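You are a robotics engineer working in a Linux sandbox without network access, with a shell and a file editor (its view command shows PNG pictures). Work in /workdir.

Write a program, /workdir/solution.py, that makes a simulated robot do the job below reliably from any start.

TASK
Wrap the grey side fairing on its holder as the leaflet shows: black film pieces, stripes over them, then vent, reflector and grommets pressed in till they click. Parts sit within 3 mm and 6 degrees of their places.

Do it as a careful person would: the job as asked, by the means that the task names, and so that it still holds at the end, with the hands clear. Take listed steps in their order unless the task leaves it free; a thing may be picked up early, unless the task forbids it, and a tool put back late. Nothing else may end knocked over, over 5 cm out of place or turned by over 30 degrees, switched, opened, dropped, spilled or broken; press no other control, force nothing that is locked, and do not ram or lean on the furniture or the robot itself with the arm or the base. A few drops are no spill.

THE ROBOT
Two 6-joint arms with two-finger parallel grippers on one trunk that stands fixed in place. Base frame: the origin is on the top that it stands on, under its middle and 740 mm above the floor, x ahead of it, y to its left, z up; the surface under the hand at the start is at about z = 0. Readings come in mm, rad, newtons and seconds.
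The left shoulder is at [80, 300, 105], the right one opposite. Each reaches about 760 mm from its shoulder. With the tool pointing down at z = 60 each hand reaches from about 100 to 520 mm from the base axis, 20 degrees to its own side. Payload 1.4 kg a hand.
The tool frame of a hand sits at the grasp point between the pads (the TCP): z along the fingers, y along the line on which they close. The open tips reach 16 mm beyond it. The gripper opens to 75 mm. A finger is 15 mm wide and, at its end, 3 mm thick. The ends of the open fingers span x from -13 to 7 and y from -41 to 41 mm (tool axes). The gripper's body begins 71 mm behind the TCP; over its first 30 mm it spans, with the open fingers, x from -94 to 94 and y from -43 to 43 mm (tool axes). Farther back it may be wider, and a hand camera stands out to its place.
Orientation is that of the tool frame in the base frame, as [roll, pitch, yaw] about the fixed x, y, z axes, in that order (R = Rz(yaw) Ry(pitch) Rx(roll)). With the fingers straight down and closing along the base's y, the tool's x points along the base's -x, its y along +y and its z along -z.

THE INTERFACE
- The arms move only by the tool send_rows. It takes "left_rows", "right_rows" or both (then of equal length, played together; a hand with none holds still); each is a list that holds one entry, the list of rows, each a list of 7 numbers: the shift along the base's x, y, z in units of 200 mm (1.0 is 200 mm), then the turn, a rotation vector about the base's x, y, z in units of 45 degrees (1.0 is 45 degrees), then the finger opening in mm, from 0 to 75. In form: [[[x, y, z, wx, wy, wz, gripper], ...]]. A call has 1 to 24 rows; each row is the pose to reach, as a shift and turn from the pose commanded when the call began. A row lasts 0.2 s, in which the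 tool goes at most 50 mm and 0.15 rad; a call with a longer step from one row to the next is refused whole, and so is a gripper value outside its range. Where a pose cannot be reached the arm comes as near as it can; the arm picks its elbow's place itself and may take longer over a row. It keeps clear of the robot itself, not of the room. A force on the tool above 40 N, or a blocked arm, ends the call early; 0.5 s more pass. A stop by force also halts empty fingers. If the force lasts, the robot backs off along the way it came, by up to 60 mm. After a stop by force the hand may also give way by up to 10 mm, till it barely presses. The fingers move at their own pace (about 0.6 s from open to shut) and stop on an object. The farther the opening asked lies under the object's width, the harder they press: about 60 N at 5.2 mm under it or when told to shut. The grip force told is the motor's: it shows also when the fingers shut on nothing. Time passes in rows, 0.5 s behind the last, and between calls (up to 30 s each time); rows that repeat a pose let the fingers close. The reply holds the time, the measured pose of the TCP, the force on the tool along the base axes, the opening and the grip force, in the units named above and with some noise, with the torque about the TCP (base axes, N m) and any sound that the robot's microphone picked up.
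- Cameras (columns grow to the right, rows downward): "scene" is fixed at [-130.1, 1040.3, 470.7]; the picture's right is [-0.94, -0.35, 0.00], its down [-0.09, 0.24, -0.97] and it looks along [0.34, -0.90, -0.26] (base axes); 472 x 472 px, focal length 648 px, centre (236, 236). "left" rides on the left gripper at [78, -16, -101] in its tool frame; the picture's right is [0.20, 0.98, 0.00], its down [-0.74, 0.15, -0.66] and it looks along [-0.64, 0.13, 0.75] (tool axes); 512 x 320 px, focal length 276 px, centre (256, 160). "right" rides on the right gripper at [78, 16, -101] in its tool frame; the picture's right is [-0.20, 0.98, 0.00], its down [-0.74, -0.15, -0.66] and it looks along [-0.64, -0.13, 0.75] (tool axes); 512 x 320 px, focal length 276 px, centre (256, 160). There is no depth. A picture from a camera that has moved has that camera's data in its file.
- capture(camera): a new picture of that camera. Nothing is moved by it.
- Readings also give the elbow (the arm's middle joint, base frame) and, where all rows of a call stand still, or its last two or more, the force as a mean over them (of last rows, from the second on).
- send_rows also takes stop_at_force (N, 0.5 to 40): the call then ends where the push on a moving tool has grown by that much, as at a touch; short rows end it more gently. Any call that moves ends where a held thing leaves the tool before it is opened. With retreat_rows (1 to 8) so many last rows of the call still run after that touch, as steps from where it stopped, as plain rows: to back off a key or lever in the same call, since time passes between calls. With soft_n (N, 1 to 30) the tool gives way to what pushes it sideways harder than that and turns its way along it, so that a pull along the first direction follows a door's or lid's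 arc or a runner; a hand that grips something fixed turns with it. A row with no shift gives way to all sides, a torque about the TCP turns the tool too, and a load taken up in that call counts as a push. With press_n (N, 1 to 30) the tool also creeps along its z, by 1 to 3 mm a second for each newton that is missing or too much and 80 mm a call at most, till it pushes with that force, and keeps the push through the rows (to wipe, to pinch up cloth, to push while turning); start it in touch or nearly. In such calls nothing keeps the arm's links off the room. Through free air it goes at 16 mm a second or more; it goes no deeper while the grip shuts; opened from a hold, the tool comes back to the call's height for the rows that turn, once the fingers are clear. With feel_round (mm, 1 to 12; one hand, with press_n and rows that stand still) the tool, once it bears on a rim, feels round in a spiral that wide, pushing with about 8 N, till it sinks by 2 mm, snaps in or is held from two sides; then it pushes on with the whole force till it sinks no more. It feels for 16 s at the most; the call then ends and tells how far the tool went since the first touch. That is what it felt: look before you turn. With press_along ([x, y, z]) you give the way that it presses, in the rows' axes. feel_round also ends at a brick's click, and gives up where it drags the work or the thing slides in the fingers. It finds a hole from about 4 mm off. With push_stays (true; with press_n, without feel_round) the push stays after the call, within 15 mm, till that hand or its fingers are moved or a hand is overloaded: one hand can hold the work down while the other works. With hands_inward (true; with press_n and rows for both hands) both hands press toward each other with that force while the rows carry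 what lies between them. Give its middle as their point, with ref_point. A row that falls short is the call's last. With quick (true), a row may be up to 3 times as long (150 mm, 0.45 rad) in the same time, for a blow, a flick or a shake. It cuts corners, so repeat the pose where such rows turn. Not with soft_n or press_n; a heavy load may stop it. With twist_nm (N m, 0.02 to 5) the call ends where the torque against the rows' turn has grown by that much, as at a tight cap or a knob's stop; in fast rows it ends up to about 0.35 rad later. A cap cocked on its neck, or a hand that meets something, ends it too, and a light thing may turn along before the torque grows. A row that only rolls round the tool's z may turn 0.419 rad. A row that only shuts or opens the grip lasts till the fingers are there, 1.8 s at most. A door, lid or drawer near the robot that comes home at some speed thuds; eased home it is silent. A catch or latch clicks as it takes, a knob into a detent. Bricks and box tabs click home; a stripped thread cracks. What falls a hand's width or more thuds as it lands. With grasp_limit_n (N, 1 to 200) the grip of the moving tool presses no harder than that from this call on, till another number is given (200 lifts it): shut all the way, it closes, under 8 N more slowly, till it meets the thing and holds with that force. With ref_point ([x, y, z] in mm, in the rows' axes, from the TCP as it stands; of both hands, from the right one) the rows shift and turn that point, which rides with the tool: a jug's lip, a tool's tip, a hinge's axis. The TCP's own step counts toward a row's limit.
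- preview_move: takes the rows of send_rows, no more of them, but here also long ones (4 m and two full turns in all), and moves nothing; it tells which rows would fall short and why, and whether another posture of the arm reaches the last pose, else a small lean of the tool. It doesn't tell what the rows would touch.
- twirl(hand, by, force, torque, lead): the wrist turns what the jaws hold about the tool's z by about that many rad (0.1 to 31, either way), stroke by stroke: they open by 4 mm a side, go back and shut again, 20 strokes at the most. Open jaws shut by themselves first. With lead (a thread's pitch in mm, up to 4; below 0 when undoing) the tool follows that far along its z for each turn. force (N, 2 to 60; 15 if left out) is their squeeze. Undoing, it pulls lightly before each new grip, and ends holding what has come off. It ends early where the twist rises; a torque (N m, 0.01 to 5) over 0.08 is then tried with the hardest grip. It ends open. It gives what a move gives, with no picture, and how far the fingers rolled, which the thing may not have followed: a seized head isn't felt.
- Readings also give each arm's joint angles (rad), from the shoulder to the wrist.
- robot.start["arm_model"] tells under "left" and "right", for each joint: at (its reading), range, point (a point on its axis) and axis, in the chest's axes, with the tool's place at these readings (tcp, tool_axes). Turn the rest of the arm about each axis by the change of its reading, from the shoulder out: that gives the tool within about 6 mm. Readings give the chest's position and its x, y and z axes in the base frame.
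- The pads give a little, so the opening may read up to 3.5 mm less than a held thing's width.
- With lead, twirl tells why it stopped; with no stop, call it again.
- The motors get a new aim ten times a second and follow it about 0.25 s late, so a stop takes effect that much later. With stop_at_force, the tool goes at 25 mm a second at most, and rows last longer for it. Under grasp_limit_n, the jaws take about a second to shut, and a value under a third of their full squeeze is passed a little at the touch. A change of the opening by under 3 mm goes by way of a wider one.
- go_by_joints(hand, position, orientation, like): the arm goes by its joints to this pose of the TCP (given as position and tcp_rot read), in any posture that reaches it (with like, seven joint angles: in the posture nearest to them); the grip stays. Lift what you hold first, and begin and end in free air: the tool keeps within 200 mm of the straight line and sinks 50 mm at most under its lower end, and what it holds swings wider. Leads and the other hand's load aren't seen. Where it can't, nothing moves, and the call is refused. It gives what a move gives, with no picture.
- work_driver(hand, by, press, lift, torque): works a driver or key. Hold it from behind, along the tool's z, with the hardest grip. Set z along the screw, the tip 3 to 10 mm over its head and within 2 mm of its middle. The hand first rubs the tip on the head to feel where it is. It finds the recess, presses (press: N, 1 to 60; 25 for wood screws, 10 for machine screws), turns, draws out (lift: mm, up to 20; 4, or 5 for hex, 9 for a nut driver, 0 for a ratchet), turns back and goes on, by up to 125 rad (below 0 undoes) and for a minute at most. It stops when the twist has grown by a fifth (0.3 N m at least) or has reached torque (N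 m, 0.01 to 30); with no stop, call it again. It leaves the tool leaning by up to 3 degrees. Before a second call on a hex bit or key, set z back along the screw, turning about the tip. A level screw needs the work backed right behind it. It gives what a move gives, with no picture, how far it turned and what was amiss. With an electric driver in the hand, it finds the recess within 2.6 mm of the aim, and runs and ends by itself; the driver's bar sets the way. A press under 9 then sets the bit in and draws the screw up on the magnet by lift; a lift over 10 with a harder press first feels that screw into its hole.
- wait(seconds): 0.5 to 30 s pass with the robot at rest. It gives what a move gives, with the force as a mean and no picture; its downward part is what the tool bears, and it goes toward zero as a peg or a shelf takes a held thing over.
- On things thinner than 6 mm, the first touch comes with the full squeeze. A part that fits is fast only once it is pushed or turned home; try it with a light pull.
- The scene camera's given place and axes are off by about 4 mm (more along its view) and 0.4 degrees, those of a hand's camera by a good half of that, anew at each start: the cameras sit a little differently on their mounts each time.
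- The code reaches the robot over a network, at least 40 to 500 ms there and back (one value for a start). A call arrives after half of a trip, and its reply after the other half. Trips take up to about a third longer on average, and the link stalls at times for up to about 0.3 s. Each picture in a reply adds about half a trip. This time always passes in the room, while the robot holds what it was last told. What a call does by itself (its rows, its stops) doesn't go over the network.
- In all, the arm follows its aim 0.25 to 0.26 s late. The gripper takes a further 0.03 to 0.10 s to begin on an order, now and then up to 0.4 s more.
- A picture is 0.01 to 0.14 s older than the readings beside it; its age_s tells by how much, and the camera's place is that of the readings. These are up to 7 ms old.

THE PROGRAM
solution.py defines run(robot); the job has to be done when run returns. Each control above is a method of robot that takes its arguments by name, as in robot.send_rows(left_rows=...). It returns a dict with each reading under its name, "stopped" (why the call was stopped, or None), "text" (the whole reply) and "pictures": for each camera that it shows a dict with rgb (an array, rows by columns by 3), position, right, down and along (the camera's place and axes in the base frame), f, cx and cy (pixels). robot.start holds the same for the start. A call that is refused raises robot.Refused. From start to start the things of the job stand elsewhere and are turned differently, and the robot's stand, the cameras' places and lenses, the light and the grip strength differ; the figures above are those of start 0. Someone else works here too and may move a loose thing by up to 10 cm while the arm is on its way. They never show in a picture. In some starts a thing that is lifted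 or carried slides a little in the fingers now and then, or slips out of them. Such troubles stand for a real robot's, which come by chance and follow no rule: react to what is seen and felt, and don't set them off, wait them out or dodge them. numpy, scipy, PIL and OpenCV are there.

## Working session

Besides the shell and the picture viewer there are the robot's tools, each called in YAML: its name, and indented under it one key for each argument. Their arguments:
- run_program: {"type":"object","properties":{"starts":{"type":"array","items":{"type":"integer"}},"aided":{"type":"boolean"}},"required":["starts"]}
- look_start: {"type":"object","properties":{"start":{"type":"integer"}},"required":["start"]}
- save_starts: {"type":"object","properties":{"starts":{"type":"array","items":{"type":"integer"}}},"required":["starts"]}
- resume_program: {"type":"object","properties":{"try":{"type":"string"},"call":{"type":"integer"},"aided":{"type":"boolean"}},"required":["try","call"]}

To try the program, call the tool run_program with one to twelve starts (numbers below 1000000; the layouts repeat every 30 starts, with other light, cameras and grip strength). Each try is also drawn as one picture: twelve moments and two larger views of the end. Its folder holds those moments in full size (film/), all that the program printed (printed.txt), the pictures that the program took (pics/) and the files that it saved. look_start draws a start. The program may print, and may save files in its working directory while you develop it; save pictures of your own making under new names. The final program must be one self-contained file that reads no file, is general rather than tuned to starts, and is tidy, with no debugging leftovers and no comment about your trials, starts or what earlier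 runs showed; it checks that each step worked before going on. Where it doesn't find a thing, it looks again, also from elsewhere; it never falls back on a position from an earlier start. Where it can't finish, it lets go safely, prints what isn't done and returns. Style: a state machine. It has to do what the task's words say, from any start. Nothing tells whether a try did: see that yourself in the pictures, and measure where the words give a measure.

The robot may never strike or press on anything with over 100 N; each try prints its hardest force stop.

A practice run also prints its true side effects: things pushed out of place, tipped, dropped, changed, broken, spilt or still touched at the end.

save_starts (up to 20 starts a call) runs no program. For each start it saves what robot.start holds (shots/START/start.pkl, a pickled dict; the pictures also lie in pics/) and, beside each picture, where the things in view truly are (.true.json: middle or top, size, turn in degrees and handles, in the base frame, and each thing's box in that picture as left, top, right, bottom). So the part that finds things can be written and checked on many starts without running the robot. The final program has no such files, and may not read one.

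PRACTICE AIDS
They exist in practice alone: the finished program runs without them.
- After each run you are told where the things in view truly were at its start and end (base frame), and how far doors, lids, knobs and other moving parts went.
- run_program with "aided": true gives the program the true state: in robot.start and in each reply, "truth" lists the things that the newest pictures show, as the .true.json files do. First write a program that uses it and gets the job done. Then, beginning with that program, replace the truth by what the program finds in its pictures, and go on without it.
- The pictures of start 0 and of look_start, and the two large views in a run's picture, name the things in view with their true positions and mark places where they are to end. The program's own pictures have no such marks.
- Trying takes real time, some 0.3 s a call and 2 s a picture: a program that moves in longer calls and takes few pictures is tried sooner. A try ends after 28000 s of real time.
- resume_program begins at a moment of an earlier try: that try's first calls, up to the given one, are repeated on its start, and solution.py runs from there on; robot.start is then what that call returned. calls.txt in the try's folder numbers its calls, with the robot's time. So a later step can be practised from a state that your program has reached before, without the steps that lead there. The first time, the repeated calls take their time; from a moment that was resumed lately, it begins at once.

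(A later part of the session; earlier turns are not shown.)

```bash
cd /workdir && cat src/i_part.py | head -420
```

```text
# ---------------------------------------------------------------------------- pressing parts in

# At the pick and at the hole, the hand first stops this far off and takes a picture.
STAND_OFF = 28
# A round peg feels for its hole so many times, at these places round where it was seen.
PROBES = 20
OFFSETS = np.c_[(*grid(*[np.arange(-5, 5.1, 0.5)] * 2), np.zeros(441))]
# How far the hand can lean over the bench, towards its camera and away from it.
LEANS = deg([-47, 35])
# How often a part may be put down and taken again, and what speaks against each time.
RELAYS, RELAY_COST = 7, 14

# A way to take a part. grasp is the tool's pose in the part's frame, turned about the peg by heading and
# leaning from it by lean. The hand comes to the part rolled sideways; the part rights itself in the pads.
Pick = collections.namedtuple('Pick', 'cost arm grasp roll opening heading lean')
# Where to bring a part that is held so: to the pose goal, which is a seat if the hole is named.
Way = collections.namedtuple('Way', 'cost pick goal hole')


def nose_down(along, height, pitch=deg(11)):
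    """The vent's pose, from its seat, with the narrow end dipped into the slot."""
    nose = -28 * X
    return shift(nose + vec(along, 0, height)) @ turn(Y, -pitch) @ shift(-nose)


class Search:
    """Looks over the bench, patch by patch, and keeps the blobs that may be parts."""

    def __init__(self, cell):
        self.cell, self.blobs = cell, []
        x, y = grid(np.arange(130, 620, 20), np.arange(-700, 440, 20))
        self.spots = np.c_[x, y, np.full(len(x), 21)]
        self.unseen, self.bare = np.ones(len(x), bool), np.zeros(len(x), bool)

    def arms_for(self, point):
        return sorted(self.cell.arms.values(), key=lambda arm: norm(shoulder(arm.hand) - point))

    def look(self, points, distance, toward, level=21):
        """A picture of the points, with everything blanked out that stands above that level; or None."""
        for arm in self.arms_for(points.mean(0)):
            self.cell.park(arm.other)
            view = arm.look_at(points, distance, toward)
            if view is not None:
                view.cover([apply(block @ film.on_liner, film.outline)
                            for hand, block in self.cell.blocks.items() for film in self.cell.films_on(hand)], 7)
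                return self.cell.bench.blank_out(view, level)
        return None

    def expect(self, part, point):
        """Takes the part to be at the point, and the bench round it as not seen."""
        self.unseen |= norm(self.spots - point) < 130
        self.blobs = [blob for blob in self.blobs if norm(blob[0] - point) > 25] + [(point, part, -1)]

    def scan(self, around, slant):
        """Looks at the best patch that is still unseen."""
        bench = self.cell.bench
        possible = (bench.distance(self.spots, VAGUE) > 0) & (apply(inv(self.cell.fairing), self.spots)[:, 0] < 450)
        self.unseen &= possible
        spots = self.spots[self.unseen]
        if not len(spots):
            return
        near = norm(spots[:, None] - spots) < 110
        best = np.argmax(np.sqrt(near.sum(1)) / (norm(spots - around) + 120))
        view = self.look(spots[near[best]], 290, vec((spots[best, 0] - 250) / 800, slant, -1))
        self.unseen &= norm(self.spots - spots[best]) > 35
        if view is None:
            return
        floor = self.spots - 15 * Z
        sight = floor - view.eye
        seen = (view.shows(floor, 12) & ~bench.hides(floor, view.eye, VAGUE)
                & (norm(sight) < 440) & (unit(sight)[:, 2] < -0.6))
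        self.unseen &= ~seen
        _, warm, _ = view.colours(view.project(floor[seen]))
        self.bare[seen] = (warm > 0.3) & (warm < 0.62)
        for blob in spot_parts(view):
            if norm(self.spots[possible] - blob[0]).min() < 25:
                twins = [b for b in self.blobs if norm(b[0] - blob[0]) < 18 and b[1] is blob[1]]
                self.blobs = [b for b in self.blobs if norm(b[0] - blob[0]) >= 18 or b[1] is not blob[1]]
                self.blobs.append(min(twins + [blob], key=lambda b: b[2]))

    def examine(self, part, point):
        """The kind and pose of what lies near the point and is shaped like the part, from three close-ups."""
        level = max(point[2] + 3, 21)
        rim = corners((-1, -1, 0), (1, 1, 0))[::2] * 0.8 * part.radius + (*point[:2], level + 1)
        points = np.vstack([rim, point, point])
        outward = unit((point - shoulder(self.arms_for(point)[0].hand)) * (1, 1, 0))
        views = []
        for slant, aside in ((0.75, -50), (0.1, 0), (0.75, 50)):
            toward = slant * apply(turn(Z, deg(aside)), outward) - Z
            views.append(self.look(points, 160, toward, level) or self.look(points, 250, toward, level))
        views = [view for view in views if view is not None]
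        matches = [(*recognise(views, kind, point), kind) for kind in PARTS if views and kind.round == part.round]
        _, pose, kind = max([(0, None, None), *matches], key=lambda match: match[0])
        return kind, pose

    def find(self, part, around):
        """The pose of a loose part of this kind. The search spreads out from a point."""
        for slant in (0, 0.35, -0.35):
            examined, missed = [], []
            while True:
                thorough = not self.unseen.any()
                likely = [k for k, (point, kind, doubt) in enumerate(self.blobs)
                          if kind.round == part.round and all(norm(point - other) > 15 for other in examined)
                          and (thorough or (doubt < 0.55 and (kind is part or any(norm(point - m) < 125 for m in missed))))]
                if likely:
                    point = self.blobs.pop(min(likely, key=lambda k: self.blobs[k][2] + (self.blobs[k][1] is not part)))[0]
                    examined.append(point)
                    kind, pose = self.examine(part, point)
                    if kind is not None:
                        self.blobs = [b for b in self.blobs if norm(b[0] - place(pose)) > kind.radius]
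                        if kind is part:
                            return pose
                        self.blobs.append((point, kind, 0))
                    elif not thorough and len(missed) < 2:
                        self.unseen |= norm(self.spots - point) < 110
                        around = point
                        missed.append(point)
                elif thorough:
                    break
                else:
                    self.scan(around, slant)
            self.unseen[:] = True
        raise Hopeless(f'no loose {part.name} is to be seen')

    def free_spots(self):
        """Places on the bench where a part can be put down."""
        floor = self.spots * (1, 1, 0)
        taken = ~self.bare | (self.cell.bench.distance(self.spots - 15 * Z, VAGUE + ('bench',)) < 10)
        for point, _, _ in self.blobs:
            taken |= norm(self.spots - point) < 25
        return floor[(norm(floor[:, None] - floor[taken]) > 30).all(1)]

    def find_room(self):
        """Looks round till enough such places are known."""
        while self.unseen.any() and len(self.free_spots()) < 25:
            self.scan(place(self.cell.fairing) - 100 * X, 0)

    def crowded(self, points):
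        """Which of the points are low over a patch of the bench that is not known to be bare."""
        low = points[..., 2] < 48
        low[low] = norm((points[low][:, None] - self.spots[~self.bare])[..., :2]).min(1, initial=99) < 35
        return low


class Planner:
    """Chooses arm, grasp and goal for a part that lies in some pose, and has been put down so many times.

    It keeps away from the shunned tool poses, in which something has gone wrong.
    """

    def __init__(self, cell, part, pose, relays=0, shunned=()):
        self.cell, self.part, self.pose, self.relays, self.shunned = cell, part, pose, relays, shunned
        self.upright = pose[2, 2] > np.cos(deg(14))

    def grasps(self, heading, lean, along=0):
        height = np.where(self.part.round | (abs(np.sin(heading)) < 0.5), self.part.grip_at, 1)
        middle = np.multiply.outer(along, X) + np.multiply.outer(height, Z)
        return shift(middle) @ turn(Z, heading) @ turn(Y, lean + np.pi) @ shift(2.8 * Z)

    def cost_of(self, arm, tools, opening, way_off):
        """What speaks against these tool poses, and against the way to them; inf if they are not possible."""
        downward = np.arccos(np.clip(-tools[:, 2, 2], -1, 1))
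        costs = np.where(downward < deg(48.5), (downward / deg(30)) ** 2 + np.maximum(tools[:, 2, 0], 0), np.inf)
        for poses in (tools, way_off):
            fine = np.isfinite(costs)
            costs[fine] += arm.strain(poses[fine], opening, ('clutter',), brushing=9)
        fine = np.isfinite(costs)
        costs[fine] += 3 * self.cell.search.crowded(apply(tools[fine], HAND_ENDS)).any(-1)
        for tool in self.shunned:
            costs += 5 * (norm(place(tools) - place(tool)) < 60) * (norm(rotvec(tools @ inv(tool))) < deg(35))
        return costs

    def hidden(self, arm, tools):
        """How much of the part the camera cannot see as the hand stands off from these tool poses."""
        points = apply(self.pose, corners(self.part.low * (1, 1, 0), self.part.high))
        eyes = place(tools @ shift(-STAND_OFF * Z) @ arm.mount)
        return self.cell.bench.hides(points, eyes[..., None, :], VAGUE + ('bench', 'board', 'holder')).mean(-1)

    def picks(self, arm):
        """The best way to take the part with each different hold on it."""
        part, upright = self.part, self.upright
        heading, lean, along, roll, slack = grid(
            deg(range(0, 360, 10 if part.round else 90)), deg(range(-40, 41, 10) if upright else range(-180, 180, 5)),
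            [0, -16, 16] if upright and not part.round else [0], deg([0, -6, 6, -12, 12] if upright else [0]), (15, 8))
        along = along * (abs(np.sin(heading)) < 0.5)
        grasps = self.grasps(heading, lean, along)
        tools = self.pose @ grasps @ turn(X, roll)
        openings = np.minimum(part.width(grasps) + slack, WIDE).round()
        costs = (12 * (self.pose @ grasps)[:, 2, 1] ** 2 + abs(along) / 5 + abs(roll) / deg(3) + 2 * (slack < 15)
                 + 5 * self.hidden(arm, tools))
        for opening in np.unique(openings):
            same = openings == opening
            costs[same] += self.cost_of(arm, tools[same], opening, tools[same] @ shift(-STAND_OFF * Z))
        order = np.argsort(costs)
        best = order[np.unique(np.c_[lean, along, heading * (not part.round)][order], axis=0, return_index=True)[1]]
        return [Pick(costs[k], arm, grasps[k], roll[k], openings[k], heading[k], lean[k])
                for k in best if np.isfinite(costs[k])]

    def ways_in(self, pick):
        """The best way to bring the part, held so, to each of its free holes."""
        part, fairing = self.part, self.cell.fairing
        if abs(pick.lean) > deg(41) or not (part.round or abs(np.sin(pick.heading)) < 0.5):
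            return
        spins = turn(Z, deg(np.arange(0, 360 if part.round else 1, 15)))
        for hole, at in part.places.items():
            if hole not in self.cell.done:
                goals = fairing @ shift(at) @ spins
                tools = goals @ shift(2 * Z) @ pick.grasp
                entries = tools if part.round else goals @ nose_down(25, 0) @ pick.grasp
                inward = unit((place(fairing) - place(tools)) * (1, 1, 0))
                costs = (self.cost_of(pick.arm, tools, part.width(pick.grasp) + 8, shift((STAND_OFF + 5) * Z) @ tools)
                         + pick.arm.strain(entries, part.width(pick.grasp), ('clutter',), brushing=6)
                         + 0.4 * (tools[:, :3, 0] * inward).sum(1) + max(-pick.lean / deg(10) - 1, 0))
                yield Way(pick.cost + costs.min(), pick, goals[costs.argmin()], hole)

    def righted(self, lean):
        """The most upright of its rests that the part can be put down to from such a hold, and its tilt then."""
        least = abs(lean - np.clip(lean, *LEANS))
        rest = int(np.argmax(least < self.part.rests[:, 1]))
        return rest, np.sign(lean) * max(least, self.part.rests[rest, 0])

    def resting(self, places, tilt, heading):
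        """The part's poses on these places of the bench, tilted as by a hand that holds it with that heading."""
        attitude = turn(Y, -tilt) @ turn(Z, -heading)
        return places @ shift(-apply(attitude, self.part.points)[:, 2].min() * Z) @ attitude

    def onward(self, places, tilt, heading):
        """What speaks against taking the part anew from each of these places, where it rests so."""
        poses, costs = self.resting(places, tilt, heading), []
        for arm, flip, slant in itertools.product(self.cell.arms.values(), (1, -1), deg([-42, -20, 0, 33])):
            way_round, lean = (heading if tilt else 0) + np.pi * (flip < 0), flip * tilt + slant
            grasp = self.grasps(way_round, lean)
            ways = self.ways_in(Pick(0, arm, grasp, 0, 0, way_round, lean))
            tools, opening = poses @ grasp, min(self.part.width(grasp) + 15, WIDE)
            costs.append(min([RELAY_COST * (1 + self.righted(lean)[0]), *(way.cost for way in ways)])
                         + self.cost_of(arm, tools, opening, tools @ shift(-STAND_OFF * Z)))
        return np.min(costs, 0)

    def ways_down(self, picks):
        """The best way to put the part down from each hold: more upright if that can be, else better turned."""
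        part, spots = self.part, self.cell.search.free_spots()
        if not len(spots):
            return
        chosen = [np.argsort(norm(spots - wanted))[:40:5] for wanted in (place(self.pose), vec(240, 0, 0))]
        places = (shift(spots[np.unique(chosen)])[:, None] @ turn(Z, deg(np.arange(0, 360, 30)))).reshape(-1, 4, 4)
        onward = functools.lru_cache(None)(functools.partial(self.onward, places))
        present = np.argmin(abs(part.rests[:, 0] - np.arccos(np.clip(self.pose[2, 2], -1, 1))))
        for pick in picks:
            rest, tilt = self.righted(pick.lean)
            settled = np.sign(tilt) * part.rests[rest, 0]
            goals = self.resting(places, tilt, pick.heading)
            tools = goals @ pick.grasp
            costs = (self.cost_of(pick.arm, tools, pick.opening, shift(STAND_OFF * Z) @ tools)
                     + onward(settled, 0 if part.round else pick.heading) + 15 * abs(tilt - settled)
                     + 4 * self.relays * (rest >= present) + norm(place(goals) - place(self.pose)) / 300)
            yield Way(pick.cost + RELAY_COST + costs.min(), pick, goals[costs.argmin()], None)

    def best(self):
        """The best way. A part that lies on its side, or that must change hands, is put down first."""
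        picks = [pick for arm in self.cell.arms.values() for pick in self.picks(arm)]
        ways = [way for pick in picks for way in self.ways_in(pick)]
        if picks and all(way.cost > min(pick.cost for pick in picks) + RELAY_COST for way in ways):
            ways += self.ways_down(picks)
        ways = [way for way in ways if np.isfinite(way.cost)]
        if not ways:
            raise Trouble(f'neither arm can take the {self.part.name} where it lies')
        return min(ways, key=lambda way: way.cost)


class PartWork:
    """The states that take one part from the bench to its hole. Each returns the next state."""

    def __init__(self, cell, part):
        self.cell, self.part, self.name = cell, part, part.name
        self.pose = self.pick = self.arm = self.grasp = self.goal = self.hole = self.seat = self.last_seen = None
        self.relays, self.touches, self.made_out, self.shunned = 0, 0, False, []

    def recovery(self, state):
        """The state to go on with after trouble in that state."""
        if self.arm is not None:
            self.shunned.append(self.arm.tool)
        return self.put_back if self.holds() else self.look_again

    def give_up(self, state):
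        if self.holds():
            self.put_back()
            self.set_down()

    def begin(self):
        if self.relays > RELAYS:
            raise Hopeless(f'the {self.name} cannot be brought to its hole')
        search = self.cell.search
        search.find_room()
        self.pose = search.find(self.part, place(self.cell.fairing) if self.last_seen is None else self.last_seen)
        self.pose[2, 3] -= min(apply(self.pose, self.part.points)[:, 2].min() + 2, 0)
        self.last_seen = apply(self.pose, self.part.middle)
        return self.approach

    def look_again(self):
        if self.last_seen is not None:
            self.cell.search.expect(self.part, self.last_seen)
        return self.begin

    @property
    def planner(self):
        return Planner(self.cell, self.part, self.pose, self.relays, self.shunned)

    def plan(self):
        _, self.pick, self.goal, self.hole = self.planner.best()
        self.arm, self.grasp, self.seat = self.pick.arm, self.pick.grasp, inv(self.cell.fairing) @ self.goal

    # Taking the part.

    @property
    def taking(self):
        """The tool's pose as it takes the part."""
        return self.pose @ self.pick.grasp @ turn(X, self.pick.roll)

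    def close_in(self, distance, within, pace):
        """Goes to that distance from the part, and corrects by what the camera shows from there."""
        arm, off = self.arm, shift(-distance * Z)
        for _ in range(3):
            arm.glide(self.taking @ off, pace=pace, rest=3)
            view = self.cell.bench.blank_out(arm.snap(), apply(self.pose, self.part.middle)[2] + 3)
            if view.shows(apply(self.pose, self.part.points)).mean() < 0.3:
                break
            pose, _ = locate_part(view, self.part, self.pose, vec(3, 3, 1.7) * (1 + distance / 100))
            if pose is None:
                raise Trouble(f'the {self.name} is no longer where it was')
            self.pose = pose
            if (abs(place(inv(self.taking @ off) @ arm.tool)) < within).all():
                break

    def approach(self):
        """Brings the open fingers over the part, and makes sure where it is."""
        self.plan()
        arm = self.arm
        self.cell.park(arm.other)
        above = shift(np.outer((18, 9, 0), Z)) @ self.taking @ shift(-STAND_OFF * Z)
        arm.travel(above[np.argmax(joint_room(arm.solve(above)) > 0.015)], self.pick.opening)
        self.close_in(STAND_OFF, (5, 4, 6), 12)
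        return self.take

    def in_hand(self, view):
        """Sees how the part sits in the fingers; tells whether it was made out."""
        spread = vec(2, 2, 2) if self.part.round else vec(6, 6, 2.5)
        pose, fitted = locate_part(view, self.part, view.tool @ inv(self.grasp), spread)
        if fitted or (pose is not None and not self.part.round):
            self.grasp = inv(pose) @ view.tool
        return fitted

    def holds(self):
        return self.arm is not None and self.arm.grip == SHUT and self.arm.opening > 8

    def insist_on_hold(self):
        if not self.holds():
            raise Trouble(f'the {self.name} is not in the fingers')

    def take(self):
        arm = self.arm
        arm.glide(self.taking @ shift(-16 * Z), pace=6)
        self.close_in(0, (2, 1.2, 1.6), 5)
        self.grasp = self.pick.grasp @ shift(place(inv(self.taking) @ arm.tool) * (1, 0, 1))
        arm.set_grip(SHUT, grasp_limit_n=30)
        ups = shift(np.outer((10, 5, 0), Z)) @ self.taking @ shift(-np.outer((0, STAND_OFF, STAND_OFF), Z))
        arm.glide(*ups[joint_room(arm.solve(ups)) > 0][:2], pace=8, rest=3)
        self.insist_on_hold()
        self.made_out, self.touches = self.in_hand(arm.snap()), 0
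        return self.set_down if self.hole is None else self.bring

    def carry(self):
        """Brings the part to a pose over the goal."""
        arm = self.arm
        overs = shift(np.outer((STAND_OFF + 5, 24, 16), Z)) @ self.goal @ self.grasp
        with arm.carrying(apply(inv(self.grasp), corners(self.part.low, self.part.high))):
            arm.travel(overs[np.argmax(joint_room(arm.solve(overs)) > 0.015)], pace=25, rest=3)
        self.insist_on_hold()

    def let_go(self, opening):
        arm = self.arm
        arm.push(0 * Z)
        arm.set_grip(opening, grasp_limit_n=200)
        arm.glide(arm.tool @ shift(-14 * Z), shift(14 * Z) @ arm.tool @ shift(-14 * Z), pace=8)

    def put_back(self):
        """Chooses where to put down a part that does not go in, so as to take it afresh."""
        ways = self.planner.ways_down([self.pick._replace(grasp=self.grasp)])
        self.goal, self.hole = next((way.goal for way in ways if np.isfinite(way.cost)), self.pose), None
        return self.set_down

    def set_down(self):
        self.carry()
        self.last_seen, self.relays = apply(self.goal, self.part.middle), self.relays + 1
        self.arm.glide(shift(-4 * Z) @ self.goal @ self.grasp, pace=4, rest=2, in_air=False)
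        self.let_go(self.pick.opening)
        return self.look_again

    # Putting it in.

    def sight(self):
        """Sees where the seat is and how the part sits in the fingers; tells whether the part was made out."""
        cell, view = self.cell, self.arm.snap()
        fairing = self.goal @ inv(self.seat)
        fit = Fit([view.without([apply(view.tool @ inv(self.grasp), self.part.points)], 5)],
                  lambda v, pose: fairing_edges(v, pose, cell.done), fairing,
                  (2, 2, 1.2, 0.003, 0.003, 0.006), (7, 5, 3, 2))
        if fit.found >= 20 and fit.share > 0.5:
            fairing = fit.pose
        self.goal = fairing @ self.seat
        return self.in_hand(view.without([apply(fairing, points) for points in dark_things(cell.done)], 2))

    def bring(self):
        """Brings the part over its hole."""
        self.carry()
        self.last_seen = apply(self.goal, self.part.middle)
        if not self.sight() and not self.made_out and self.relays < 2:
            raise Trouble(f'the {self.name} sits askew in the fingers')
        return self.touch

    def held_pose(self):
```

```bash
cd /workdir && sed -n 420,530p src/i_part.py && cat src/j_job.py && cat src/g_cell.py
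```

```text
    def held_pose(self):
        """Where the part is, from its seat."""
        return inv(self.goal) @ self.arm.tool @ inv(self.grasp)

    @property
    def run_up(self):
        """From where the hand comes before it goes down, so that the play in its joints is always the same."""
        return 5 * unit(np.cross(Z, place(self.goal) - shoulder(self.arm.hand)))

    def move_part(self, poses):
        """Lifts the part clear and moves it through these poses, counted from its seat, a row for each."""
        rising = shift(max(self.part.depth + 3 - place(self.held_pose())[2], 0) * Z) @ self.arm.tool
        tools = self.goal @ poses @ self.grasp
        self.arm.play(self.arm.solve(np.array([rising, rising, *[shift(self.run_up) @ tools[0]] * 2, *tools])),
                      in_air=False)
        self.insist_on_hold()
        return place(self.held_pose())

    def touch(self):
        """Sets the peg down beside its hole. That tells how far from the camera the part is."""
        arm, part = self.arm, self.part
        if self.touches == 2:
            raise Trouble(f'the {self.name} does not find its hole')
        beside = self.grasp[:3, :2] @ (0 if part.round else 8, (-1) ** self.touches * 5.5) * (1, 1, 0)
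        self.touches, arm.heard = self.touches + 1, ''
        over = self.goal @ shift(beside + (part.depth + 6) * Z) @ self.grasp
        arm.glide(shift(max(place(over)[2] - place(arm.tool)[2], 0) * Z) @ arm.tool, shift(self.run_up) @ over, over,
                  pace=6, rest=2)
        arm.glide(shift(-13 * Z) @ over, pace=3, rest=2, in_air=False)
        self.insist_on_hold()
        self.sight()
        pose = self.held_pose()
        ray = unit(place(pose) - apply(inv(self.goal), place(arm.camera(arm.q))))
        doubt = 9 * ray * ray[2] + 0.7 * Z
        height = np.clip(apply(pose, part.points)[:, 2].min(), -7, 7)
        self.grasp = inv(self.goal @ shift(-height * doubt / doubt[2]) @ pose) @ arm.tool
        return self.probe if part.round else self.slide

    def probe(self):
        """Feels for the hole with a round peg, each time where it is now most likely to be."""
        part = self.part
        heights = np.r_[part.depth + 3, part.depth + 3, np.arange(part.depth + 3, -1, -3), -1, -1]
        stops, wanted, drift = place(self.held_pose())[None], np.zeros(3), np.zeros(3)
        for _ in range(PROBES):
            stop = self.move_part(shift(wanted - drift + np.outer(heights, Z)))
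            if stop[2] < np.median(stops[:, 2]) - 1.8 or self.clicked():
                return self.push_home
            stops, drift = np.vstack([stops, stop]), drift + 0.4 * (stop - wanted) * (1, 1, 0)
            near = np.exp(-0.5 * norm(OFFSETS[:, None] - stops * (1, 1, 0)) ** 2)
            likely = (1 + (norm(OFFSETS) / (2 + 2 * self.touches)) ** 2) ** -4
            wanted = OFFSETS[np.argmax(likely * (1 - 0.85 * near).prod(1))]
        return self.touch

    def slide(self):
        """Dips the vent's narrow end in where the slot is wide, slides it along, and lowers the other end."""
        way = [nose_down(0, 12, 0), nose_down(25, 12), nose_down(25, 12), nose_down(25, -2), nose_down(25, -2),
               nose_down(-9, -2), nose_down(-9, -2), nose_down(-8, -4, 0), nose_down(0, -4, 0), nose_down(0, -4, 0)]
        poses = np.concatenate([between(a, b, np.arange(1, rows + 1) / rows)
                                for a, b, rows in zip(way, way[1:], (4, 2, 4, 1, 8, 1, 5, 2, 2))])
        for aside in (0, 2, -2):
            if self.move_part(shift(aside * Y) @ poses)[2] < 2.5 or self.clicked():
                return self.push_home
        return self.touch

    def clicked(self):
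        return self.arm.heard.rfind('snap') > self.arm.heard.rfind('pop')

    def push_home(self):
        """Pushes the part in as far as the fingers let it, and lets go."""
        if not self.clicked():
            self.arm.push(-0.5 * self.part.bears * Z)
        self.let_go(self.part.width(self.grasp) + 8)
        return self.check if self.clicked() else self.press

    def press(self):
        """Presses on the part with the shut fingertips, harder and harder, until it clicks."""
        arm, part = self.arm, self.part
        spots = part.high * Z + np.outer([0] if part.round else [0, -16, 16], X)
        tools = arm.fingertips_on(apply(self.goal, spots), Z)
        if tools is None:
            raise Trouble(f'the {self.name} cannot be pressed')
        arm.travel(shift(22 * Z) @ tools[0], SHUT)
        for most, tool in itertools.product((0.6, 1), tools):
            arm.glide(shift(7 * Z) @ tool, pace=6, rest=2)
            arm.settle(shift(7 * Z) @ tool, 1, 2)
            arm.glide(shift(-2 * Z) @ tool, pace=3, rest=1, in_air=False)
            for force in np.linspace(0.4, 1, 3) * most * part.bears:
                if not self.clicked():
                    arm.push(-force * Z)
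            arm.push(0 * Z)
            arm.glide(shift(9 * Z) @ tool, pace=6)
            if self.clicked():
                break
        arm.glide(shift(16 * Z) @ arm.tool, pace=10)
        return self.check

    def check(self):
        """With the hand clear of it, the part has to have clicked in and not come out again."""
        if not self.clicked():
            raise Trouble(f'the {self.name} does not click')
        cell, part = self.cell, self.part
        cell.bench.solids[self.hole] = Solid.box(part.low, part.high).at(cell.fairing @ self.seat)
        cell.done[self.hole] = self.seat


# ----------------------------------------------------------------------------------- the job

TRIES = 5


class Job:
    """The state machine. A state is a method that returns the next state, or None when its work is done.

    A state that fails raises Trouble. Its work then names the state to go on with, a few times.
    """

    def __init__(self, robot):
        self.cell, self.refused = Cell(robot), robot.Refused
        self.queue = ([Survey(self.cell)] + [FilmWork(self.cell, film) for film in FILMS]
                      + [PartWork(self.cell, part) for part in PARTS for _ in part.places])
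        self.state, self.troubles = self.queue[0].begin, []

    def next_work(self):
        del self.queue[0]
        self.troubles = []
        return self.queue[0].begin if self.queue else self.finish

    def give_up(self):
        with contextlib.suppress(Trouble, self.refused):
            self.queue[0].give_up(self.troubles[-1])
        self.cell.faults += [f'the {work.name} is not done' for work in self.queue]
        return self.finish

    def finish(self):
        """Takes the hands clear, and tells how it went."""
        for arm in self.cell.arms.values():
            arm.claim = []
            with contextlib.suppress(Trouble, self.refused):
                self.cell.park(arm)
        print('Amiss: ' + '; '.join(self.cell.faults) if self.cell.faults else 'The fairing is wrapped and fitted.')
        return self.end

    def end(self):
        """The last state."""

    def step(self):
        try:
            self.state = self.state() or self.next_work
        except (Trouble, self.refused) as trouble:
            print(f'Trouble: {trouble}')
            self.troubles.append(self.state)
            hopeless = isinstance(trouble, Hopeless) or len(self.troubles) >= TRIES
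            self.state = self.give_up if hopeless else self.queue[0].recovery(self.state)

    def run(self):
        while self.state != self.end:
            self.step()


def run(robot):
    Job(robot).run()
# ------------------------------------------------------------------------- the bench as a whole

class Cell:
    """The robot at its bench, and what it knows of the things there."""

    def __init__(self, robot):
        self.bench = Bench()
        self.arms = {hand: Arm(robot, hand, self.bench) for hand in SIDE}
        left, right = self.arms.values()
        left.other, right.other = right, left
        self.calibration = Calibration([left, right])
        self.blocks = {}
        self.done, self.faults = {}, []
        self.search = Search(self)

    @property
    def fairing(self):
        return self.calibration.fairing

    def park(self, arm):
        side = SIDE[arm.hand]
        ahead, x, y, z = grid([0.55, 0.75], [330, 290, 370], [380, 440, 320], [210, 250, 290])
        tools = frame(np.c_[x, side * y, z], -X, np.c_[ahead, 0 * x + 0.15 * side, 0 * x - 0.82])
        tool = arm.choose(tools, np.arange(len(tools), dtype=float), 15)
        if tool is None:
            raise Trouble(f'the {arm.hand} arm finds no place to wait')
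        if norm(place(tool) - place(arm.tool)) > 10:
            arm.travel(tool)

    def sight_fairing(self, arm, view, search=False):
        """Fits the fairing in the view and calibrates with it; gives the fit or None."""
        fit = None if self.fairing is None else fit_fairing(view, self.fairing, self.done)
        if fit is None and search:
            fit = spot_fairing(view, (100, -420), (520, 320))
        if fit is not None:
            self.calibration.add(arm, view, fit)
            self.bench.set_fairing(self.fairing)
        return fit

    def find_fairing(self, arm):
        for y in (-50, -190, 90, -50):
            guess = shift([300, y, 0]) @ turn(Z, deg(-90)) if self.fairing is None else self.fairing
            view = arm.look_at(apply(guess, RIM + 2 * Z), 390, vec(0.45, -0.3 * SIDE[arm.hand] + y / 1000, -0.85),
                               AJAR)
            if view is not None and self.sight_fairing(arm, view, search=True):
                return
        raise Trouble('the fairing is not to be seen')

    def calibrate(self, arm):
        """Finds the camera's true mount from the fingers, and the arm's errors from views of the fairing."""
        side = SIDE[arm.hand]
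        views = [arm.view_of(arm.robot.start['pictures'][arm.hand])]
        views[0].opening = arm.robot.start[arm.hand + '_opening']
        self.find_fairing(arm)
        for toward, wrist in (((0.5, -0.3, -0.8), (0, 0)), ((0.1, -0.5, -0.85), (-0.4, 0.8)),
                              ((0.6, -0.1, -0.8), (0.6, -0.2)), ((0.7, -0.55, -0.5), (0, -1.2)),
                              ((0.2, -0.8, -0.55), (-0.6, 1.5)), ((0.5, -0.6, -0.6), (-0.7, -0.4)),
                              ((0.3, -0.2, -0.9), (0.3, 0.6)), ((0.6, -0.4, -0.7), (0.3, -0.7))):
            view = arm.look_at(apply(self.fairing, RIM + 2 * Z), 280, vec(*toward) * (1, side, 1), AJAR,
                               wrist=side * vec(*wrist), stiffness=1.5)
            if view is not None and self.sight_fairing(arm, view, search=True):
                views.append(view)
        if len(views) < 5:
            raise Trouble(f'the {arm.hand} camera sees the fairing too badly')
        for view in views:
            view.camera = arm.told_mount
            view.covered[:] = 0
        fit = Fit(views, finger_edges, np.eye(4), (2, 2, 2, 1e-4, 1e-4, 1e-4), (9, 6, 4, 2, 2))
        arm.mount = inv(fit.pose) @ arm.told_mount
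        for _ in range(3):
            self.calibration.improve()
        self.bench.set_fairing(self.fairing)

    def films_on(self, hand):
        return [film for film in FILMS if film.hand == hand and film.name not in self.done]

    def set_block(self, hand, pose):
        self.blocks[hand] = pose
        self.bench.set_block(hand, pose)

    def find_block(self, arm):
        """Looks for the arm's liner block; gives the view, and the block's pose as fitted in it."""
        side = SIDE[arm.hand]
        around = self.blocks.get(arm.hand, shift(place(self.fairing) + (115, 320 * side, 0)))
        for aside, toward in (((0, 0, 0), (0.5, 0, -0.85)), ((-70, -60 * side, 0), (0.3, -0.2 * side, -0.9)),
                              ((0, 90 * side, 0), (0.6, 0.1 * side, -0.8))):
            view = arm.look_at(apply(around, LINER + 3 * Z) + aside, 300, vec(*toward))
            fit = view and spot_block(view, self.films_on(arm.hand), place(around) - 220, place(around) + 220)
            if fit:
                middle = apply(fit.pose, 70 * Z)
                self.set_block(arm.hand, frame(middle * (1, 1, 0), fit.pose[:3, 0], Z))
                return view, fit.pose
        raise Trouble(f'the {arm.hand} liner block is not to be seen')


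class Survey:
    """The states that calibrate the arms and find the fairing and the liner blocks."""
    name = 'survey of the bench'

    def __init__(self, cell):
        self.cell, self.arms = cell, list(cell.arms.values())

    def recovery(self, state):
        return state

    def give_up(self, state):
        """Nothing is held yet."""

    def begin(self):
        """Raises both hands over whatever may stand on the bench."""
        for arm in self.arms:
            up = shift((190 - arm.tcp[2, 3]) * Z) @ arm.tool
            outward = unit(np.cross(Z, place(up) - shoulder(arm.hand)))
            arm.glide(frame(place(up), up[:3, 0], apply(turn(outward, deg(-20)), -Z)))
        return self.calibrate

    def calibrate(self):
        self.cell.park(self.arms[0].other)
        self.cell.calibrate(self.arms[0])
        del self.arms[0]
        return self.calibrate if self.arms else self.find_blocks

    def find_blocks(self):
        cell = self.cell
        for arm in cell.arms.values():
            if arm.hand not in cell.blocks:
                cell.park(arm.other)
                cell.find_block(arm)
        del cell.bench.solids['unknown']
        return None
```

```bash
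cd /workdir && cat src/e_robot.py
```

```text
# --------------------------------------------------------------------------------- the robot

SHUT, AJAR, WIDE = 0, 8, 75
# Solids that only stand for things that may be there.
VAGUE = ('unknown', 'clutter')
DEAD_BAND = deg(0.2)
STIFFNESS = vec(80, 80, 80, 10, 10, 10)
# How far an arm's errors may go: joint zeros, joint sag per N m, and shift and tilt of base and camera.
ERROR_SPREAD = np.r_[deg([1.5, 2, 3, 3, 3, 4]), deg([0.001, 0.3, 0.4, 1, 1.5, 1]),
                     6, 6, 4, deg([0.6, 0.8, 0.001]), 0.01, 0.01, 0.01, deg([0.25] * 3)]


class Trouble(Exception):
    """A step did not work."""


class Hopeless(Trouble):
    """A step did not work, and trying it again is of no use."""


def camera_pose(picture):
    return frame(vec(*picture['position']), vec(*picture['right']), vec(*picture['along']))


def hovering(tool, normal):
    """From where the fingertips come down on a surface, and where they go afterwards."""
    return shift(9 * normal) @ tool @ shift(-15 * Z)


def first_that(costs, works, limit=600):
    """Index of the cheapest candidate for which works(indices) is true, or None."""
    order = np.argsort(costs)[:limit]
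    order = order[np.isfinite(costs[order])]
    for begin in range(0, len(order), 24):
        batch = order[begin:begin + 24]
        good = works(batch)
        if good.any():
            return batch[good.argmax()]
    return None


def shortest_way(stops, free):
    """Some of the stops, from the first to the second, such that free(a, b) holds for each leg; or None."""
    costs = norm(stops[:, None] - stops) ** 2
    checked = functools.lru_cache(None)(lambda a, b: free(stops[a], stops[b]))
    for _ in range(150):
        following = dijkstra(costs, indices=1, return_predecessors=True)[1]
        if following[0] < 0:
            break
        chain = [0]
        while chain[-1] != 1:
            chain.append(following[chain[-1]])
        blocked = [(a, b) for a, b in zip(chain, chain[1:]) if not checked(a, b)]
        for a, b in blocked:
            costs[a, b] = costs[b, a] = np.inf
        if not blocked:
            way = [0]
            while way[-1] != 1:
                way.append(next(b for b in chain[::-1] if checked(way[-1], b)))
            return stops[way]
    return None


def gap(centres, radii, others, other_radii):
    """The least distance between two sets of balls, with some allowance."""
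    squares = ((centres ** 2).sum(-1)[..., None] + (others ** 2).sum(-1)[..., None, :]
               - 2 * centres @ np.swapaxes(others, -1, -2))
    return (np.sqrt(np.maximum(squares, 0)) - radii[:, None] - other_radii).min((-1, -2)) - 5


class Arm:
    """One arm. Joint angles q are always the motors' readings; tool poses are the true ones."""

    def __init__(self, robot, hand, bench):
        self.robot, self.hand, self.bench = robot, hand, bench
        self.errors = np.zeros(len(ERROR_SPREAD))
        self.other = None
        self.load, self.claim, self.heard = np.zeros((0, 4)), [], ''
        self.take_in(robot.start)
        self.aim, self.grip = self.tcp, self.opening
        picture = robot.start['pictures'][hand]
        self.told_mount = self.mount = TIP_TO_TCP @ inv(self.tcp) @ camera_pose(picture)
        self.focal, self.wood = picture['f'], WOOD * np.median(picture['rgb'])
        self.random = np.random.default_rng(0)

    def take_in(self, reply):
        self.reply = reply
        self.tcp = shift(reply[self.hand + '_position'])
        self.tcp[:3, :3] = Rotation.from_euler('xyz', reply[self.hand + '_tcp_rot']).as_matrix()
        self.q = joints_for(self.hand, self.tcp @ inv(TIP_TO_TCP))
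        self.opening = reply[self.hand + '_opening']
        self.force = vec(*reply[self.hand + '_ft_force'])

    # Where the arm truly is.

    def _bend(self, q, errors):
        return errors[..., :6] + errors[..., 6:12] * gravity_torques(self.hand, q)

    def _base(self, errors):
        foot = shift(shoulder(self.hand) * (1, 1, 0))
        return foot @ nudge(errors[..., 12:18]) @ inv(foot)

    def links(self, q, errors=None):
        errors = self.errors if errors is None else errors
        base = self._base(errors)
        return [base @ link for link in link_poses(self.hand, q + self._bend(q, errors))]

    def camera(self, q, errors=None):
        errors = self.errors if errors is None else errors
        return self.links(q, errors)[-1] @ nudge(errors[..., 18:]) @ self.mount

    @property
    def tool(self):
        return self.links(self.q)[-1]

    def solve(self, tool):
        q = bent = joints_for(self.hand, inv(self._base(self.errors)) @ tool)
        for _ in range(3):
            q = bent - self._bend(q, self.errors)
        return q

    # What is in the way.

    def balls(self, q, opening, shape=gripper_balls):
        """Centres and radii of balls that cover the arm, the gripper and what it holds."""
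        links = self.links(q)
        hand = np.vstack([shape(self.hand, opening), self.load])
        centres = [apply(links[int(link)], centre)[..., None, :]
                   for link, centre in zip(ARM_BALLS[:, 0], ARM_BALLS[:, 1:4])]
        return np.concatenate(centres + [apply(links[-1], hand[:, :3])], -2), np.r_[ARM_BALLS[:, 4], hand[:, 3]]

    def room(self, q, opening=None, touching=(), alone=False):
        """How far the arm stays from everything but the named things, for each row of q."""
        opening = self.grip if opening is None else opening
        centres, radii = self.balls(q, opening)
        room = (self.bench.distance(centres, touching) - radii)[:, 1:].min(-1)
        centres, radii = self.balls(q, opening, gripper_bulk)
        hand = centres[:, WRIST_BALL:], radii[WRIST_BALL:]
        room = np.minimum(room, gap(*hand, centres[:, :3], radii[:3]))
        room = np.minimum(room, gap(*hand, shoulder(self.hand) + FOOT_BALLS[:, :3], FOOT_BALLS[:, 3]))
        if not alone:
            others, sizes = self.other.balls(np.vstack([self.other.q, *self.other.claim]), self.other.opening,
                                             gripper_bulk)
            room = np.minimum(room, gap(centres, radii, others.reshape(-1, 3), np.tile(sizes, len(others))))
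        return np.where(joint_room(q) > 0.012, room, -np.inf)

    def choose(self, tools, costs, margin, opening=None, touching=()):
        """The cheapest of these tool poses that is in reach and free, or None."""
        q = self.solve(tools)
        slack = joint_room(q)
        costs = np.where(slack > 0.04, costs + np.maximum(0.2 - slack, 0) * 5, np.inf)
        best = first_that(costs, lambda i: self.room(q[i], opening, touching) > margin)
        return None if best is None else tools[best]

    def strain(self, tools, opening, touching=(), brushing=1.5):
        """What speaks against each tool pose when the other arm is away; inf if it is not possible."""
        q = self.solve(tools)
        slack, room = joint_room(q), np.full(len(q), -np.inf)
        fine = slack > 0.02
        if fine.any():
            room[fine] = self.room(q[fine], opening, touching, alone=True)
        tight = 12 * np.maximum(0.15 - slack, 0) + np.maximum(4 - room, 0) / 3 + 4 * np.maximum(1 - room, 0)
        return np.where(room > -brushing, tight, np.inf)

    def route(self, goal, opening):
        """Joint angles along a free way to the goal."""
        def leg(a, b):
            return a + spaced(a, b, 0.06)[:, None] * (b - a)

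        def free(a, b):
            q = leg(a, b)
            from_ends = np.minimum(norm(q - self.q), norm(q - goal))
            return (self.room(q, opening) > np.minimum(least + 3.3 * margin * from_ends, margin)).all()

        ends = self.room(np.array([self.q, goal]), opening)
        least = min(ends[np.isfinite(ends)], default=0) - 1
        for margin in (12, 9, 5):
            if free(self.q, goal):
                return leg(self.q, goal)
            stops = self.q + self.random.uniform(-0.3, 1.3, (900, 1)).clip(0, 1) * (goal - self.q)
            stops += self.random.normal(0, 1, stops.shape) * self.random.uniform(0.04, 0.55, (len(stops), 1))
            way = shortest_way(np.vstack([self.q, goal, stops[self.room(stops, opening) > margin + 2]]), free)
            if way is not None:
                return np.vstack([leg(a, b) for a, b in zip(way, way[1:])])
        raise Trouble(f'the {self.hand} arm finds no free way')

    # Moving.

    def send(self, tcps, grip, gradually=False, **options):
        """Plays TCP poses as the motors count them; tells whether all of them were played."""
        rows = []
        for a, b in zip([self.aim, *tcps], tcps):
            length = max(norm(place(b) - place(a)) / 48, norm(rotvec(b @ inv(a))) / 0.145)
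            rows.extend(between(a, b, spaced([0], [length], 1)))
        grips = np.linspace(self.grip if gradually else grip, grip, len(rows) + 1)[1:].clip(SHUT, WIDE)
        for begin in range(0, len(rows), 24):
            part = np.array(rows[begin:begin + 24])
            steps = np.c_[(place(part) - place(self.aim)) / 200, rotvec(part @ inv(self.aim)) / deg(45),
                          grips[begin:begin + 24]]
            reply = self.robot.send_rows(**{self.hand + '_rows': [steps.tolist()]}, **options)
            self.take_in(reply)
            self.other.take_in(reply)
            self.aim, self.grip = part[-1], steps[-1, 6]
            self.heard += str(reply.get('heard', ''))
            if reply['stopped'] or 'out of reach' in reply['text']:
                self.aim = self.tcp
                return False
        return True

    def play(self, path, grip=None, in_air=True, **options):
        """Goes through these joint angles, a row for each, leading each joint by its dead band."""
        if joint_room(path).min() < -0.1:
            raise Trouble(f'a pose is out of reach of the {self.hand} arm')
        lead, previous = self._lead()
        rows = []
        for q in np.clip(path, JOINT_LOW, JOINT_HIGH):
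            lead, previous = np.clip(lead + 3 * (q - previous), -DEAD_BAND, DEAD_BAND), q
            rows.append(q + lead)
        tcps = link_poses(self.hand, np.array(rows))[-1] @ TIP_TO_TCP
        done = self.send(tcps, self.grip if grip is None else grip, **options)
        if done and in_air:
            reached = link_poses(self.hand, self.q + lead)[-1] @ TIP_TO_TCP
            self.aim = between(self.aim, reached, 0.5 if norm(place(reached) - place(self.aim)) < 6 else 1.0)
        return done

    def _lead(self):
        """How far the command leads the joints now, and where it means them to be."""
        command = joints_for(self.hand, self.aim @ inv(TIP_TO_TCP))
        lead = np.clip(command - self.q, -DEAD_BAND, DEAD_BAND)
        return lead, command - lead

    def follow(self, path, pace=40, rest=0, **options):
        """Goes through these joint angles at pace mm a row, and rests for some rows."""
        path = np.vstack([self._lead()[1], path])
        tcps = link_poses(self.hand, path)[-1] @ TIP_TO_TCP
        steps = np.maximum(norm(np.diff(place(tcps), axis=0)) / pace,
                           norm(rotvec(tcps[1:] @ inv(tcps[:-1]))) / min(0.12, pace / 200))
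        clock = np.r_[0, np.cumsum(steps + 1e-6)]
        ticks = np.r_[spaced([0], clock[-1:], 1), np.ones(rest)] * clock[-1]
        return self.play(np.stack([np.interp(ticks, clock, angles) for angles in path.T], 1), **options)

    def glide(self, *tools, **options):
        """Goes in straight lines through the tool poses."""
        return self.follow(self.solve(line_through([self.tool, *tools])), **options)

    def travel(self, tool, grip=None, **options):
        """Goes to the tool pose by a free way."""
        widest = max(self.opening, self.grip if grip is None else grip)
        if not self.follow(self.route(self.solve(tool), widest), grip=grip, **options):
            raise Trouble(f'the {self.hand} arm was stopped on its way')

    def settle(self, tool, within, tries=4):
        """Corrects the tool's place until it is that near to the pose."""
        for _ in range(tries):
            if norm(place(self.tool) - place(tool)) < within:
                break
            self.glide(tool, pace=5, rest=2)

    def set_grip(self, grip, **options):
        """Opens or shuts the fingers; a stop halts them, so they are then told again."""
        for _ in range(3):
            if self.send([self.aim] * 2, grip, **options):
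                break

    @contextlib.contextmanager
    def carrying(self, points, radius=0):
        """Counts balls round these points of the tool's frame as a part of the arm."""
        self.load = np.c_[points, np.full(len(points), radius)]
        try:
            yield
        finally:
            self.load = np.zeros((0, 4))

    # Looking.

    def view_of(self, picture):
        rgb = picture['rgb'].astype(np.float32)
        wood = wood_colour(rgb)
        self.wood = self.wood if wood is None else wood
        q = joints_for(self.hand, camera_pose(picture) @ inv(self.told_mount))
        view = View(rgb, self.wood, self.focal, self.camera(q))
        view.q, view.tool, view.opening = q, self.links(q)[-1], self.opening
        view.cover([apply(view.tool, p) for p in finger_pieces(self.opening) + [corners(*GRIPPER_BODY)]], 5)
        other = self.other
        view.cover([apply(other.tool, p) for p in finger_pieces(other.opening)], 5)
        centres, radii = other.balls(other.q, other.opening)
        ball = unit(corners(-np.ones(3), np.ones(3)))
        ball = 1.1 * np.vstack([ball, np.eye(3), -np.eye(3)])
        view.cover([c + r * ball for c, r in zip(centres, radii) if r > 10], 2)
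        return view

    def snap(self):
        return self.view_of(self.robot.capture(camera=self.hand)['pictures'][self.hand])

    def hides(self, points, eyes):
        """Which points this arm hides from each of the eyes."""
        centres, radii = self.balls(self.q, self.opening)
        sight = (eyes[:, None] - points)[:, :, None]
        off = centres - points[:, None]
        along = np.clip((off * sight).sum(-1) / (sight ** 2).sum(-1), 0, 1)
        return (norm(off - along[..., None] * sight) < radii + 4).any(-1)

    def viewpoint(self, points, distance, toward, grip, wrist=(0, 0), stiffness=0.3):
        """A free tool pose from which the camera, looking about toward, sees the points best."""
        target = points.mean(0)
        away, around = (a[7:] for a in grid(deg([0, 10, 20, 32, 45]), deg(np.arange(0, 360, 45))))
        axes = frame(np.zeros(3), vec(0.3, 0.9, 0.1), toward) @ turn(Z, around) @ turn(X, away)
        eyes = target - distance * axes[:, :3, 2]
        hidden = self.bench.hides(points, eyes[:, None], VAGUE) | self.other.hides(points, eyes)
        which, roll, scale, row = grid(np.flatnonzero(hidden.mean(1) < 0.5), deg(np.arange(0, 360, 15)),
                                       (1, 0.87, 0.75, 1.2), (65, 110))
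        ray = frame(np.zeros(3), X, np.c_[0 * row, row - HEIGHT / 2, 0 * row + self.focal])
        eyes = target + scale[:, None] * (eyes[which] - target)
        cameras = shift(eyes) @ axes[which] @ turn(Z, roll) @ inv(ray)
        blank = View(np.zeros((1, 1, 3)), WOOD, self.focal, self.mount)
        blank.cover(finger_pieces(grip) + [corners(*GRIPPER_BODY)], 10)
        tools = cameras @ inv(self.mount)
        missed = (hidden[which] | ~blank.shows(apply(inv(tools), points), 20)).mean(1)
        q = joints_for(self.hand, tools)
        costs = (8 * missed + away[which] / deg(20) + 6 * abs(scale - 1)
                 + stiffness * (2 * abs(q[:, 4] - wrist[0]) + abs(q[:, 5] - wrist[1])))
        return self.choose(tools, np.where(missed < 0.5, costs, np.inf), 12, grip)

    def look_at(self, points, distance, toward, grip=WIDE, **options):
        """Goes to such a viewpoint and takes a picture; None if there is none."""
        tool = self.viewpoint(points, distance, toward, grip, **options)
        if tool is None:
            return None
        self.travel(tool, grip, rest=2)
        return self.snap()

    # Pressing.

    def fingertips_on(self, points, normal):
        """Free tool poses that set the shut fingertips on these points of a surface, or None."""
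        lean, around, roll = grid(deg([0, 15, 30, 45, 58, 68]), *[deg(np.arange(0, 360, 15))] * 2)
        attitude = frame(np.zeros(3), X, -normal) @ turn(Z, around) @ turn(Y, -lean) @ turn(Z, roll)
        tip, shaft = (apply(attitude, corners((x0, -y, z), (x1, y, z))) for z, x0, x1, _, y in FINGER[:2])
        bearing = np.exp(-tip @ normal / 0.5)
        attitude = shift(-np.einsum('nk,nkc->nc', bearing, tip) / bearing.sum(1)[:, None]) @ attitude
        outer = points[np.unique(np.r_[points[:, :2].argmin(0), points[:, :2].argmax(0)])]
        touching = shift(outer + 3 * normal)[:, None] @ attitude
        q = self.solve(np.concatenate([touching, hovering(touching, normal)]))
        slack = joint_room(q).min(0)
        costs = lean / deg(15) + 5 * np.maximum(0.3 - slack, 0) + 0.15 * norm(q[0] - self.q)
        tip_first = (shaft @ normal).min(1) > (tip @ normal).min(1) + 5

        def works(chosen):
            room = self.room(q[:, chosen].reshape(-1, 6), SHUT, ('fairing', 'clutter'))
            return room.reshape(len(q), -1).min(0) > 5

        best = first_that(np.where((slack > 0.11) & tip_first, costs, np.inf), works, len(costs))
        return None if best is None else shift(points) @ attitude[best]

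    def push(self, force, rows=3):
        """Pushes with this force on what the tool touches; with no force, just stops pushing."""
        return self.play(np.tile(self.q + self.give(self.q, force), (rows, 1)), in_air=False)

    def give(self, q, force):
        """How far the command must lie beyond the joint angles for the fingertips to exert the force."""
        links = self.links(q)
        levers = [np.cross(link[..., :3, :3] @ axis, place(links[-1]) - place(link))
                  for link, axis in zip(links, JOINT_AXES)]
        return np.stack(levers, -1).swapaxes(-1, -2) @ force / 1000 / STIFFNESS

    def pecks(self, tools, normal, force):
        """For each tool pose on a surface, the joint angles of rows that press there and lift off again."""
        above, touching = (self.solve(shift(height * normal) @ tools) for height in (7, 1.5))
        pressing = [touching + self.give(touching, -share * force * normal) for share in (0.3, 1, 1)]
        return np.stack([above, touching, *pressing, touching, above], 1)

    def lag(self):
        """How far the fingertips are held back from where the command would bring them."""
        return place(self.links(self._lead()[1])[-1]) - place(self.tool)


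class Bench:
    """What stands on the bench, as far as it is known."""

    def __init__(self):
        self.solids = {'bench': Solid([(0, 0, 1, 0)]), 'pole': Solid.box((-200, -60, 0), (55, 60, 900)),
                       'unknown': Solid([(0, 0, 1, 125)]), 'clutter': Solid([(0, 0, 1, 24)]),
                       'back': Solid([(-0.92, 0, 0.39, -480)])}

    def distance(self, points, but=()):
        return np.min([solid.distance(points) for name, solid in self.solids.items() if name not in but], 0)

    def hides(self, points, eye, but=()):
        return np.any([solid.hides(points, eye) for name, solid in self.solids.items() if name not in but], 0)

    def blank_out(self, view, level):
        """Covers in the view what stands above the level, and the arms' feet."""
        pixels = np.dstack(np.meshgrid(np.arange(2, WIDTH, 4), np.arange(2, HEIGHT, 4)))
        hidden = self.hides(view.on_level(pixels, level), view.eye, VAGUE)
        view.covered |= cv2.dilate(np.kron(hidden, np.ones((4, 4))).astype(np.uint8), np.ones((5, 5)))
        view.cover([shoulder(hand) + corners((-45, -105, -105), (45, 105, -100)) for hand in SIDE], 3)
        return view

    def set_fairing(self, pose):
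        """Enters the fairing and the fixtures round its holder."""
        for name, solid in (('fairing', FAIRING), ('holder', Solid.box((-148, -94, 0), (148, 94, 20))),
                            ('board', Solid.box((-156, 129, 0), (134, 185, 16))),
                            ('back', Solid([(0, -0.87, 0.5, -213)])),
                            ('rack', Solid.box((458, -75, 0), (600, 210, 20))),
                            ('panels', Solid([*Solid.box((472, -5, 0), (531, 155, 125)).planes, (0, -0.57, 0.82, 43)])),
                            ('sign', Solid.box((560, -62, 0), (580, 196, 80))),
                            ('rolls', Solid.box((250, 300, 0), (700, 500, 450)))):
            self.solids[name] = solid.at(pose)

    def set_block(self, hand, pose):
        self.solids[hand + ' block'] = Solid.box((-84, -105, 0), (84, 105, 71)).at(pose)


class Calibration:
    """Finds the errors of both arms, and where the fairing is, from all fits to the fairing."""

    def __init__(self, arms):
        self.arms, self.sightings, self.fairing = arms, {arm: [] for arm in arms}, None

    def add(self, arm, view, fit):
        noise = np.diag(np.r_[[0.6] * 3, [deg(0.2)] * 3] ** 2)
        trust = np.linalg.cholesky(np.linalg.inv(np.linalg.inv(fit.info + 1e-4 * np.eye(6)) + noise)).T
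        self.sightings[arm].append((view.q, inv(fit.pose) @ view.camera, trust))
        if self.fairing is None:
            self.fairing = frame(place(fit.pose) * (1, 1, 0), fit.pose[:3, 0], Z)
        for _ in range(3):
            self.improve()

    def improve(self):
        size = len(ERROR_SPREAD)
        spread = np.r_[ERROR_SPREAD, ERROR_SPREAD, 100, 100, 0.5]
        state = np.r_[self.arms[0].errors, self.arms[1].errors, 0, 0, 0] / spread
        normal, pull = np.eye(len(state)), -state
        for k, arm in enumerate(self.arms):
            if not self.sightings[arm]:
                continue
            q, seen, trust = map(np.array, zip(*self.sightings[arm]))
            own = np.r_[k * size + np.arange(size), -3, -2, -1]
            trials = (state[own] + 1e-4 * np.eye(size + 4, size + 3, -1))[:, None] * spread[own]
            fairing = self.fairing @ self._slide(trials[..., size:])
            misses = step_of(seen @ inv(arm.camera(q, trials[..., :size])) @ fairing)
            misses = np.einsum('nij,tnj->tni', trust, misses)
            misses = (misses / np.sqrt(1 + norm(misses[0]) / 8)[:, None]).reshape(len(trials), -1)
            slopes = (misses[1:] - misses[0]) / 1e-4
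            normal[np.ix_(own, own)] += slopes @ slopes.T
            pull[own] -= slopes @ misses[0]
        state = (state + np.linalg.solve(normal, pull)) * spread
        self.arms[0].errors, self.arms[1].errors = state[:size], state[size:-3]
        self.fairing = self.fairing @ self._slide(state[-3:])

    @staticmethod
    def _slide(step):
        return shift(step * (1, 1, 0)) @ turn(Z, step[..., 2])
```

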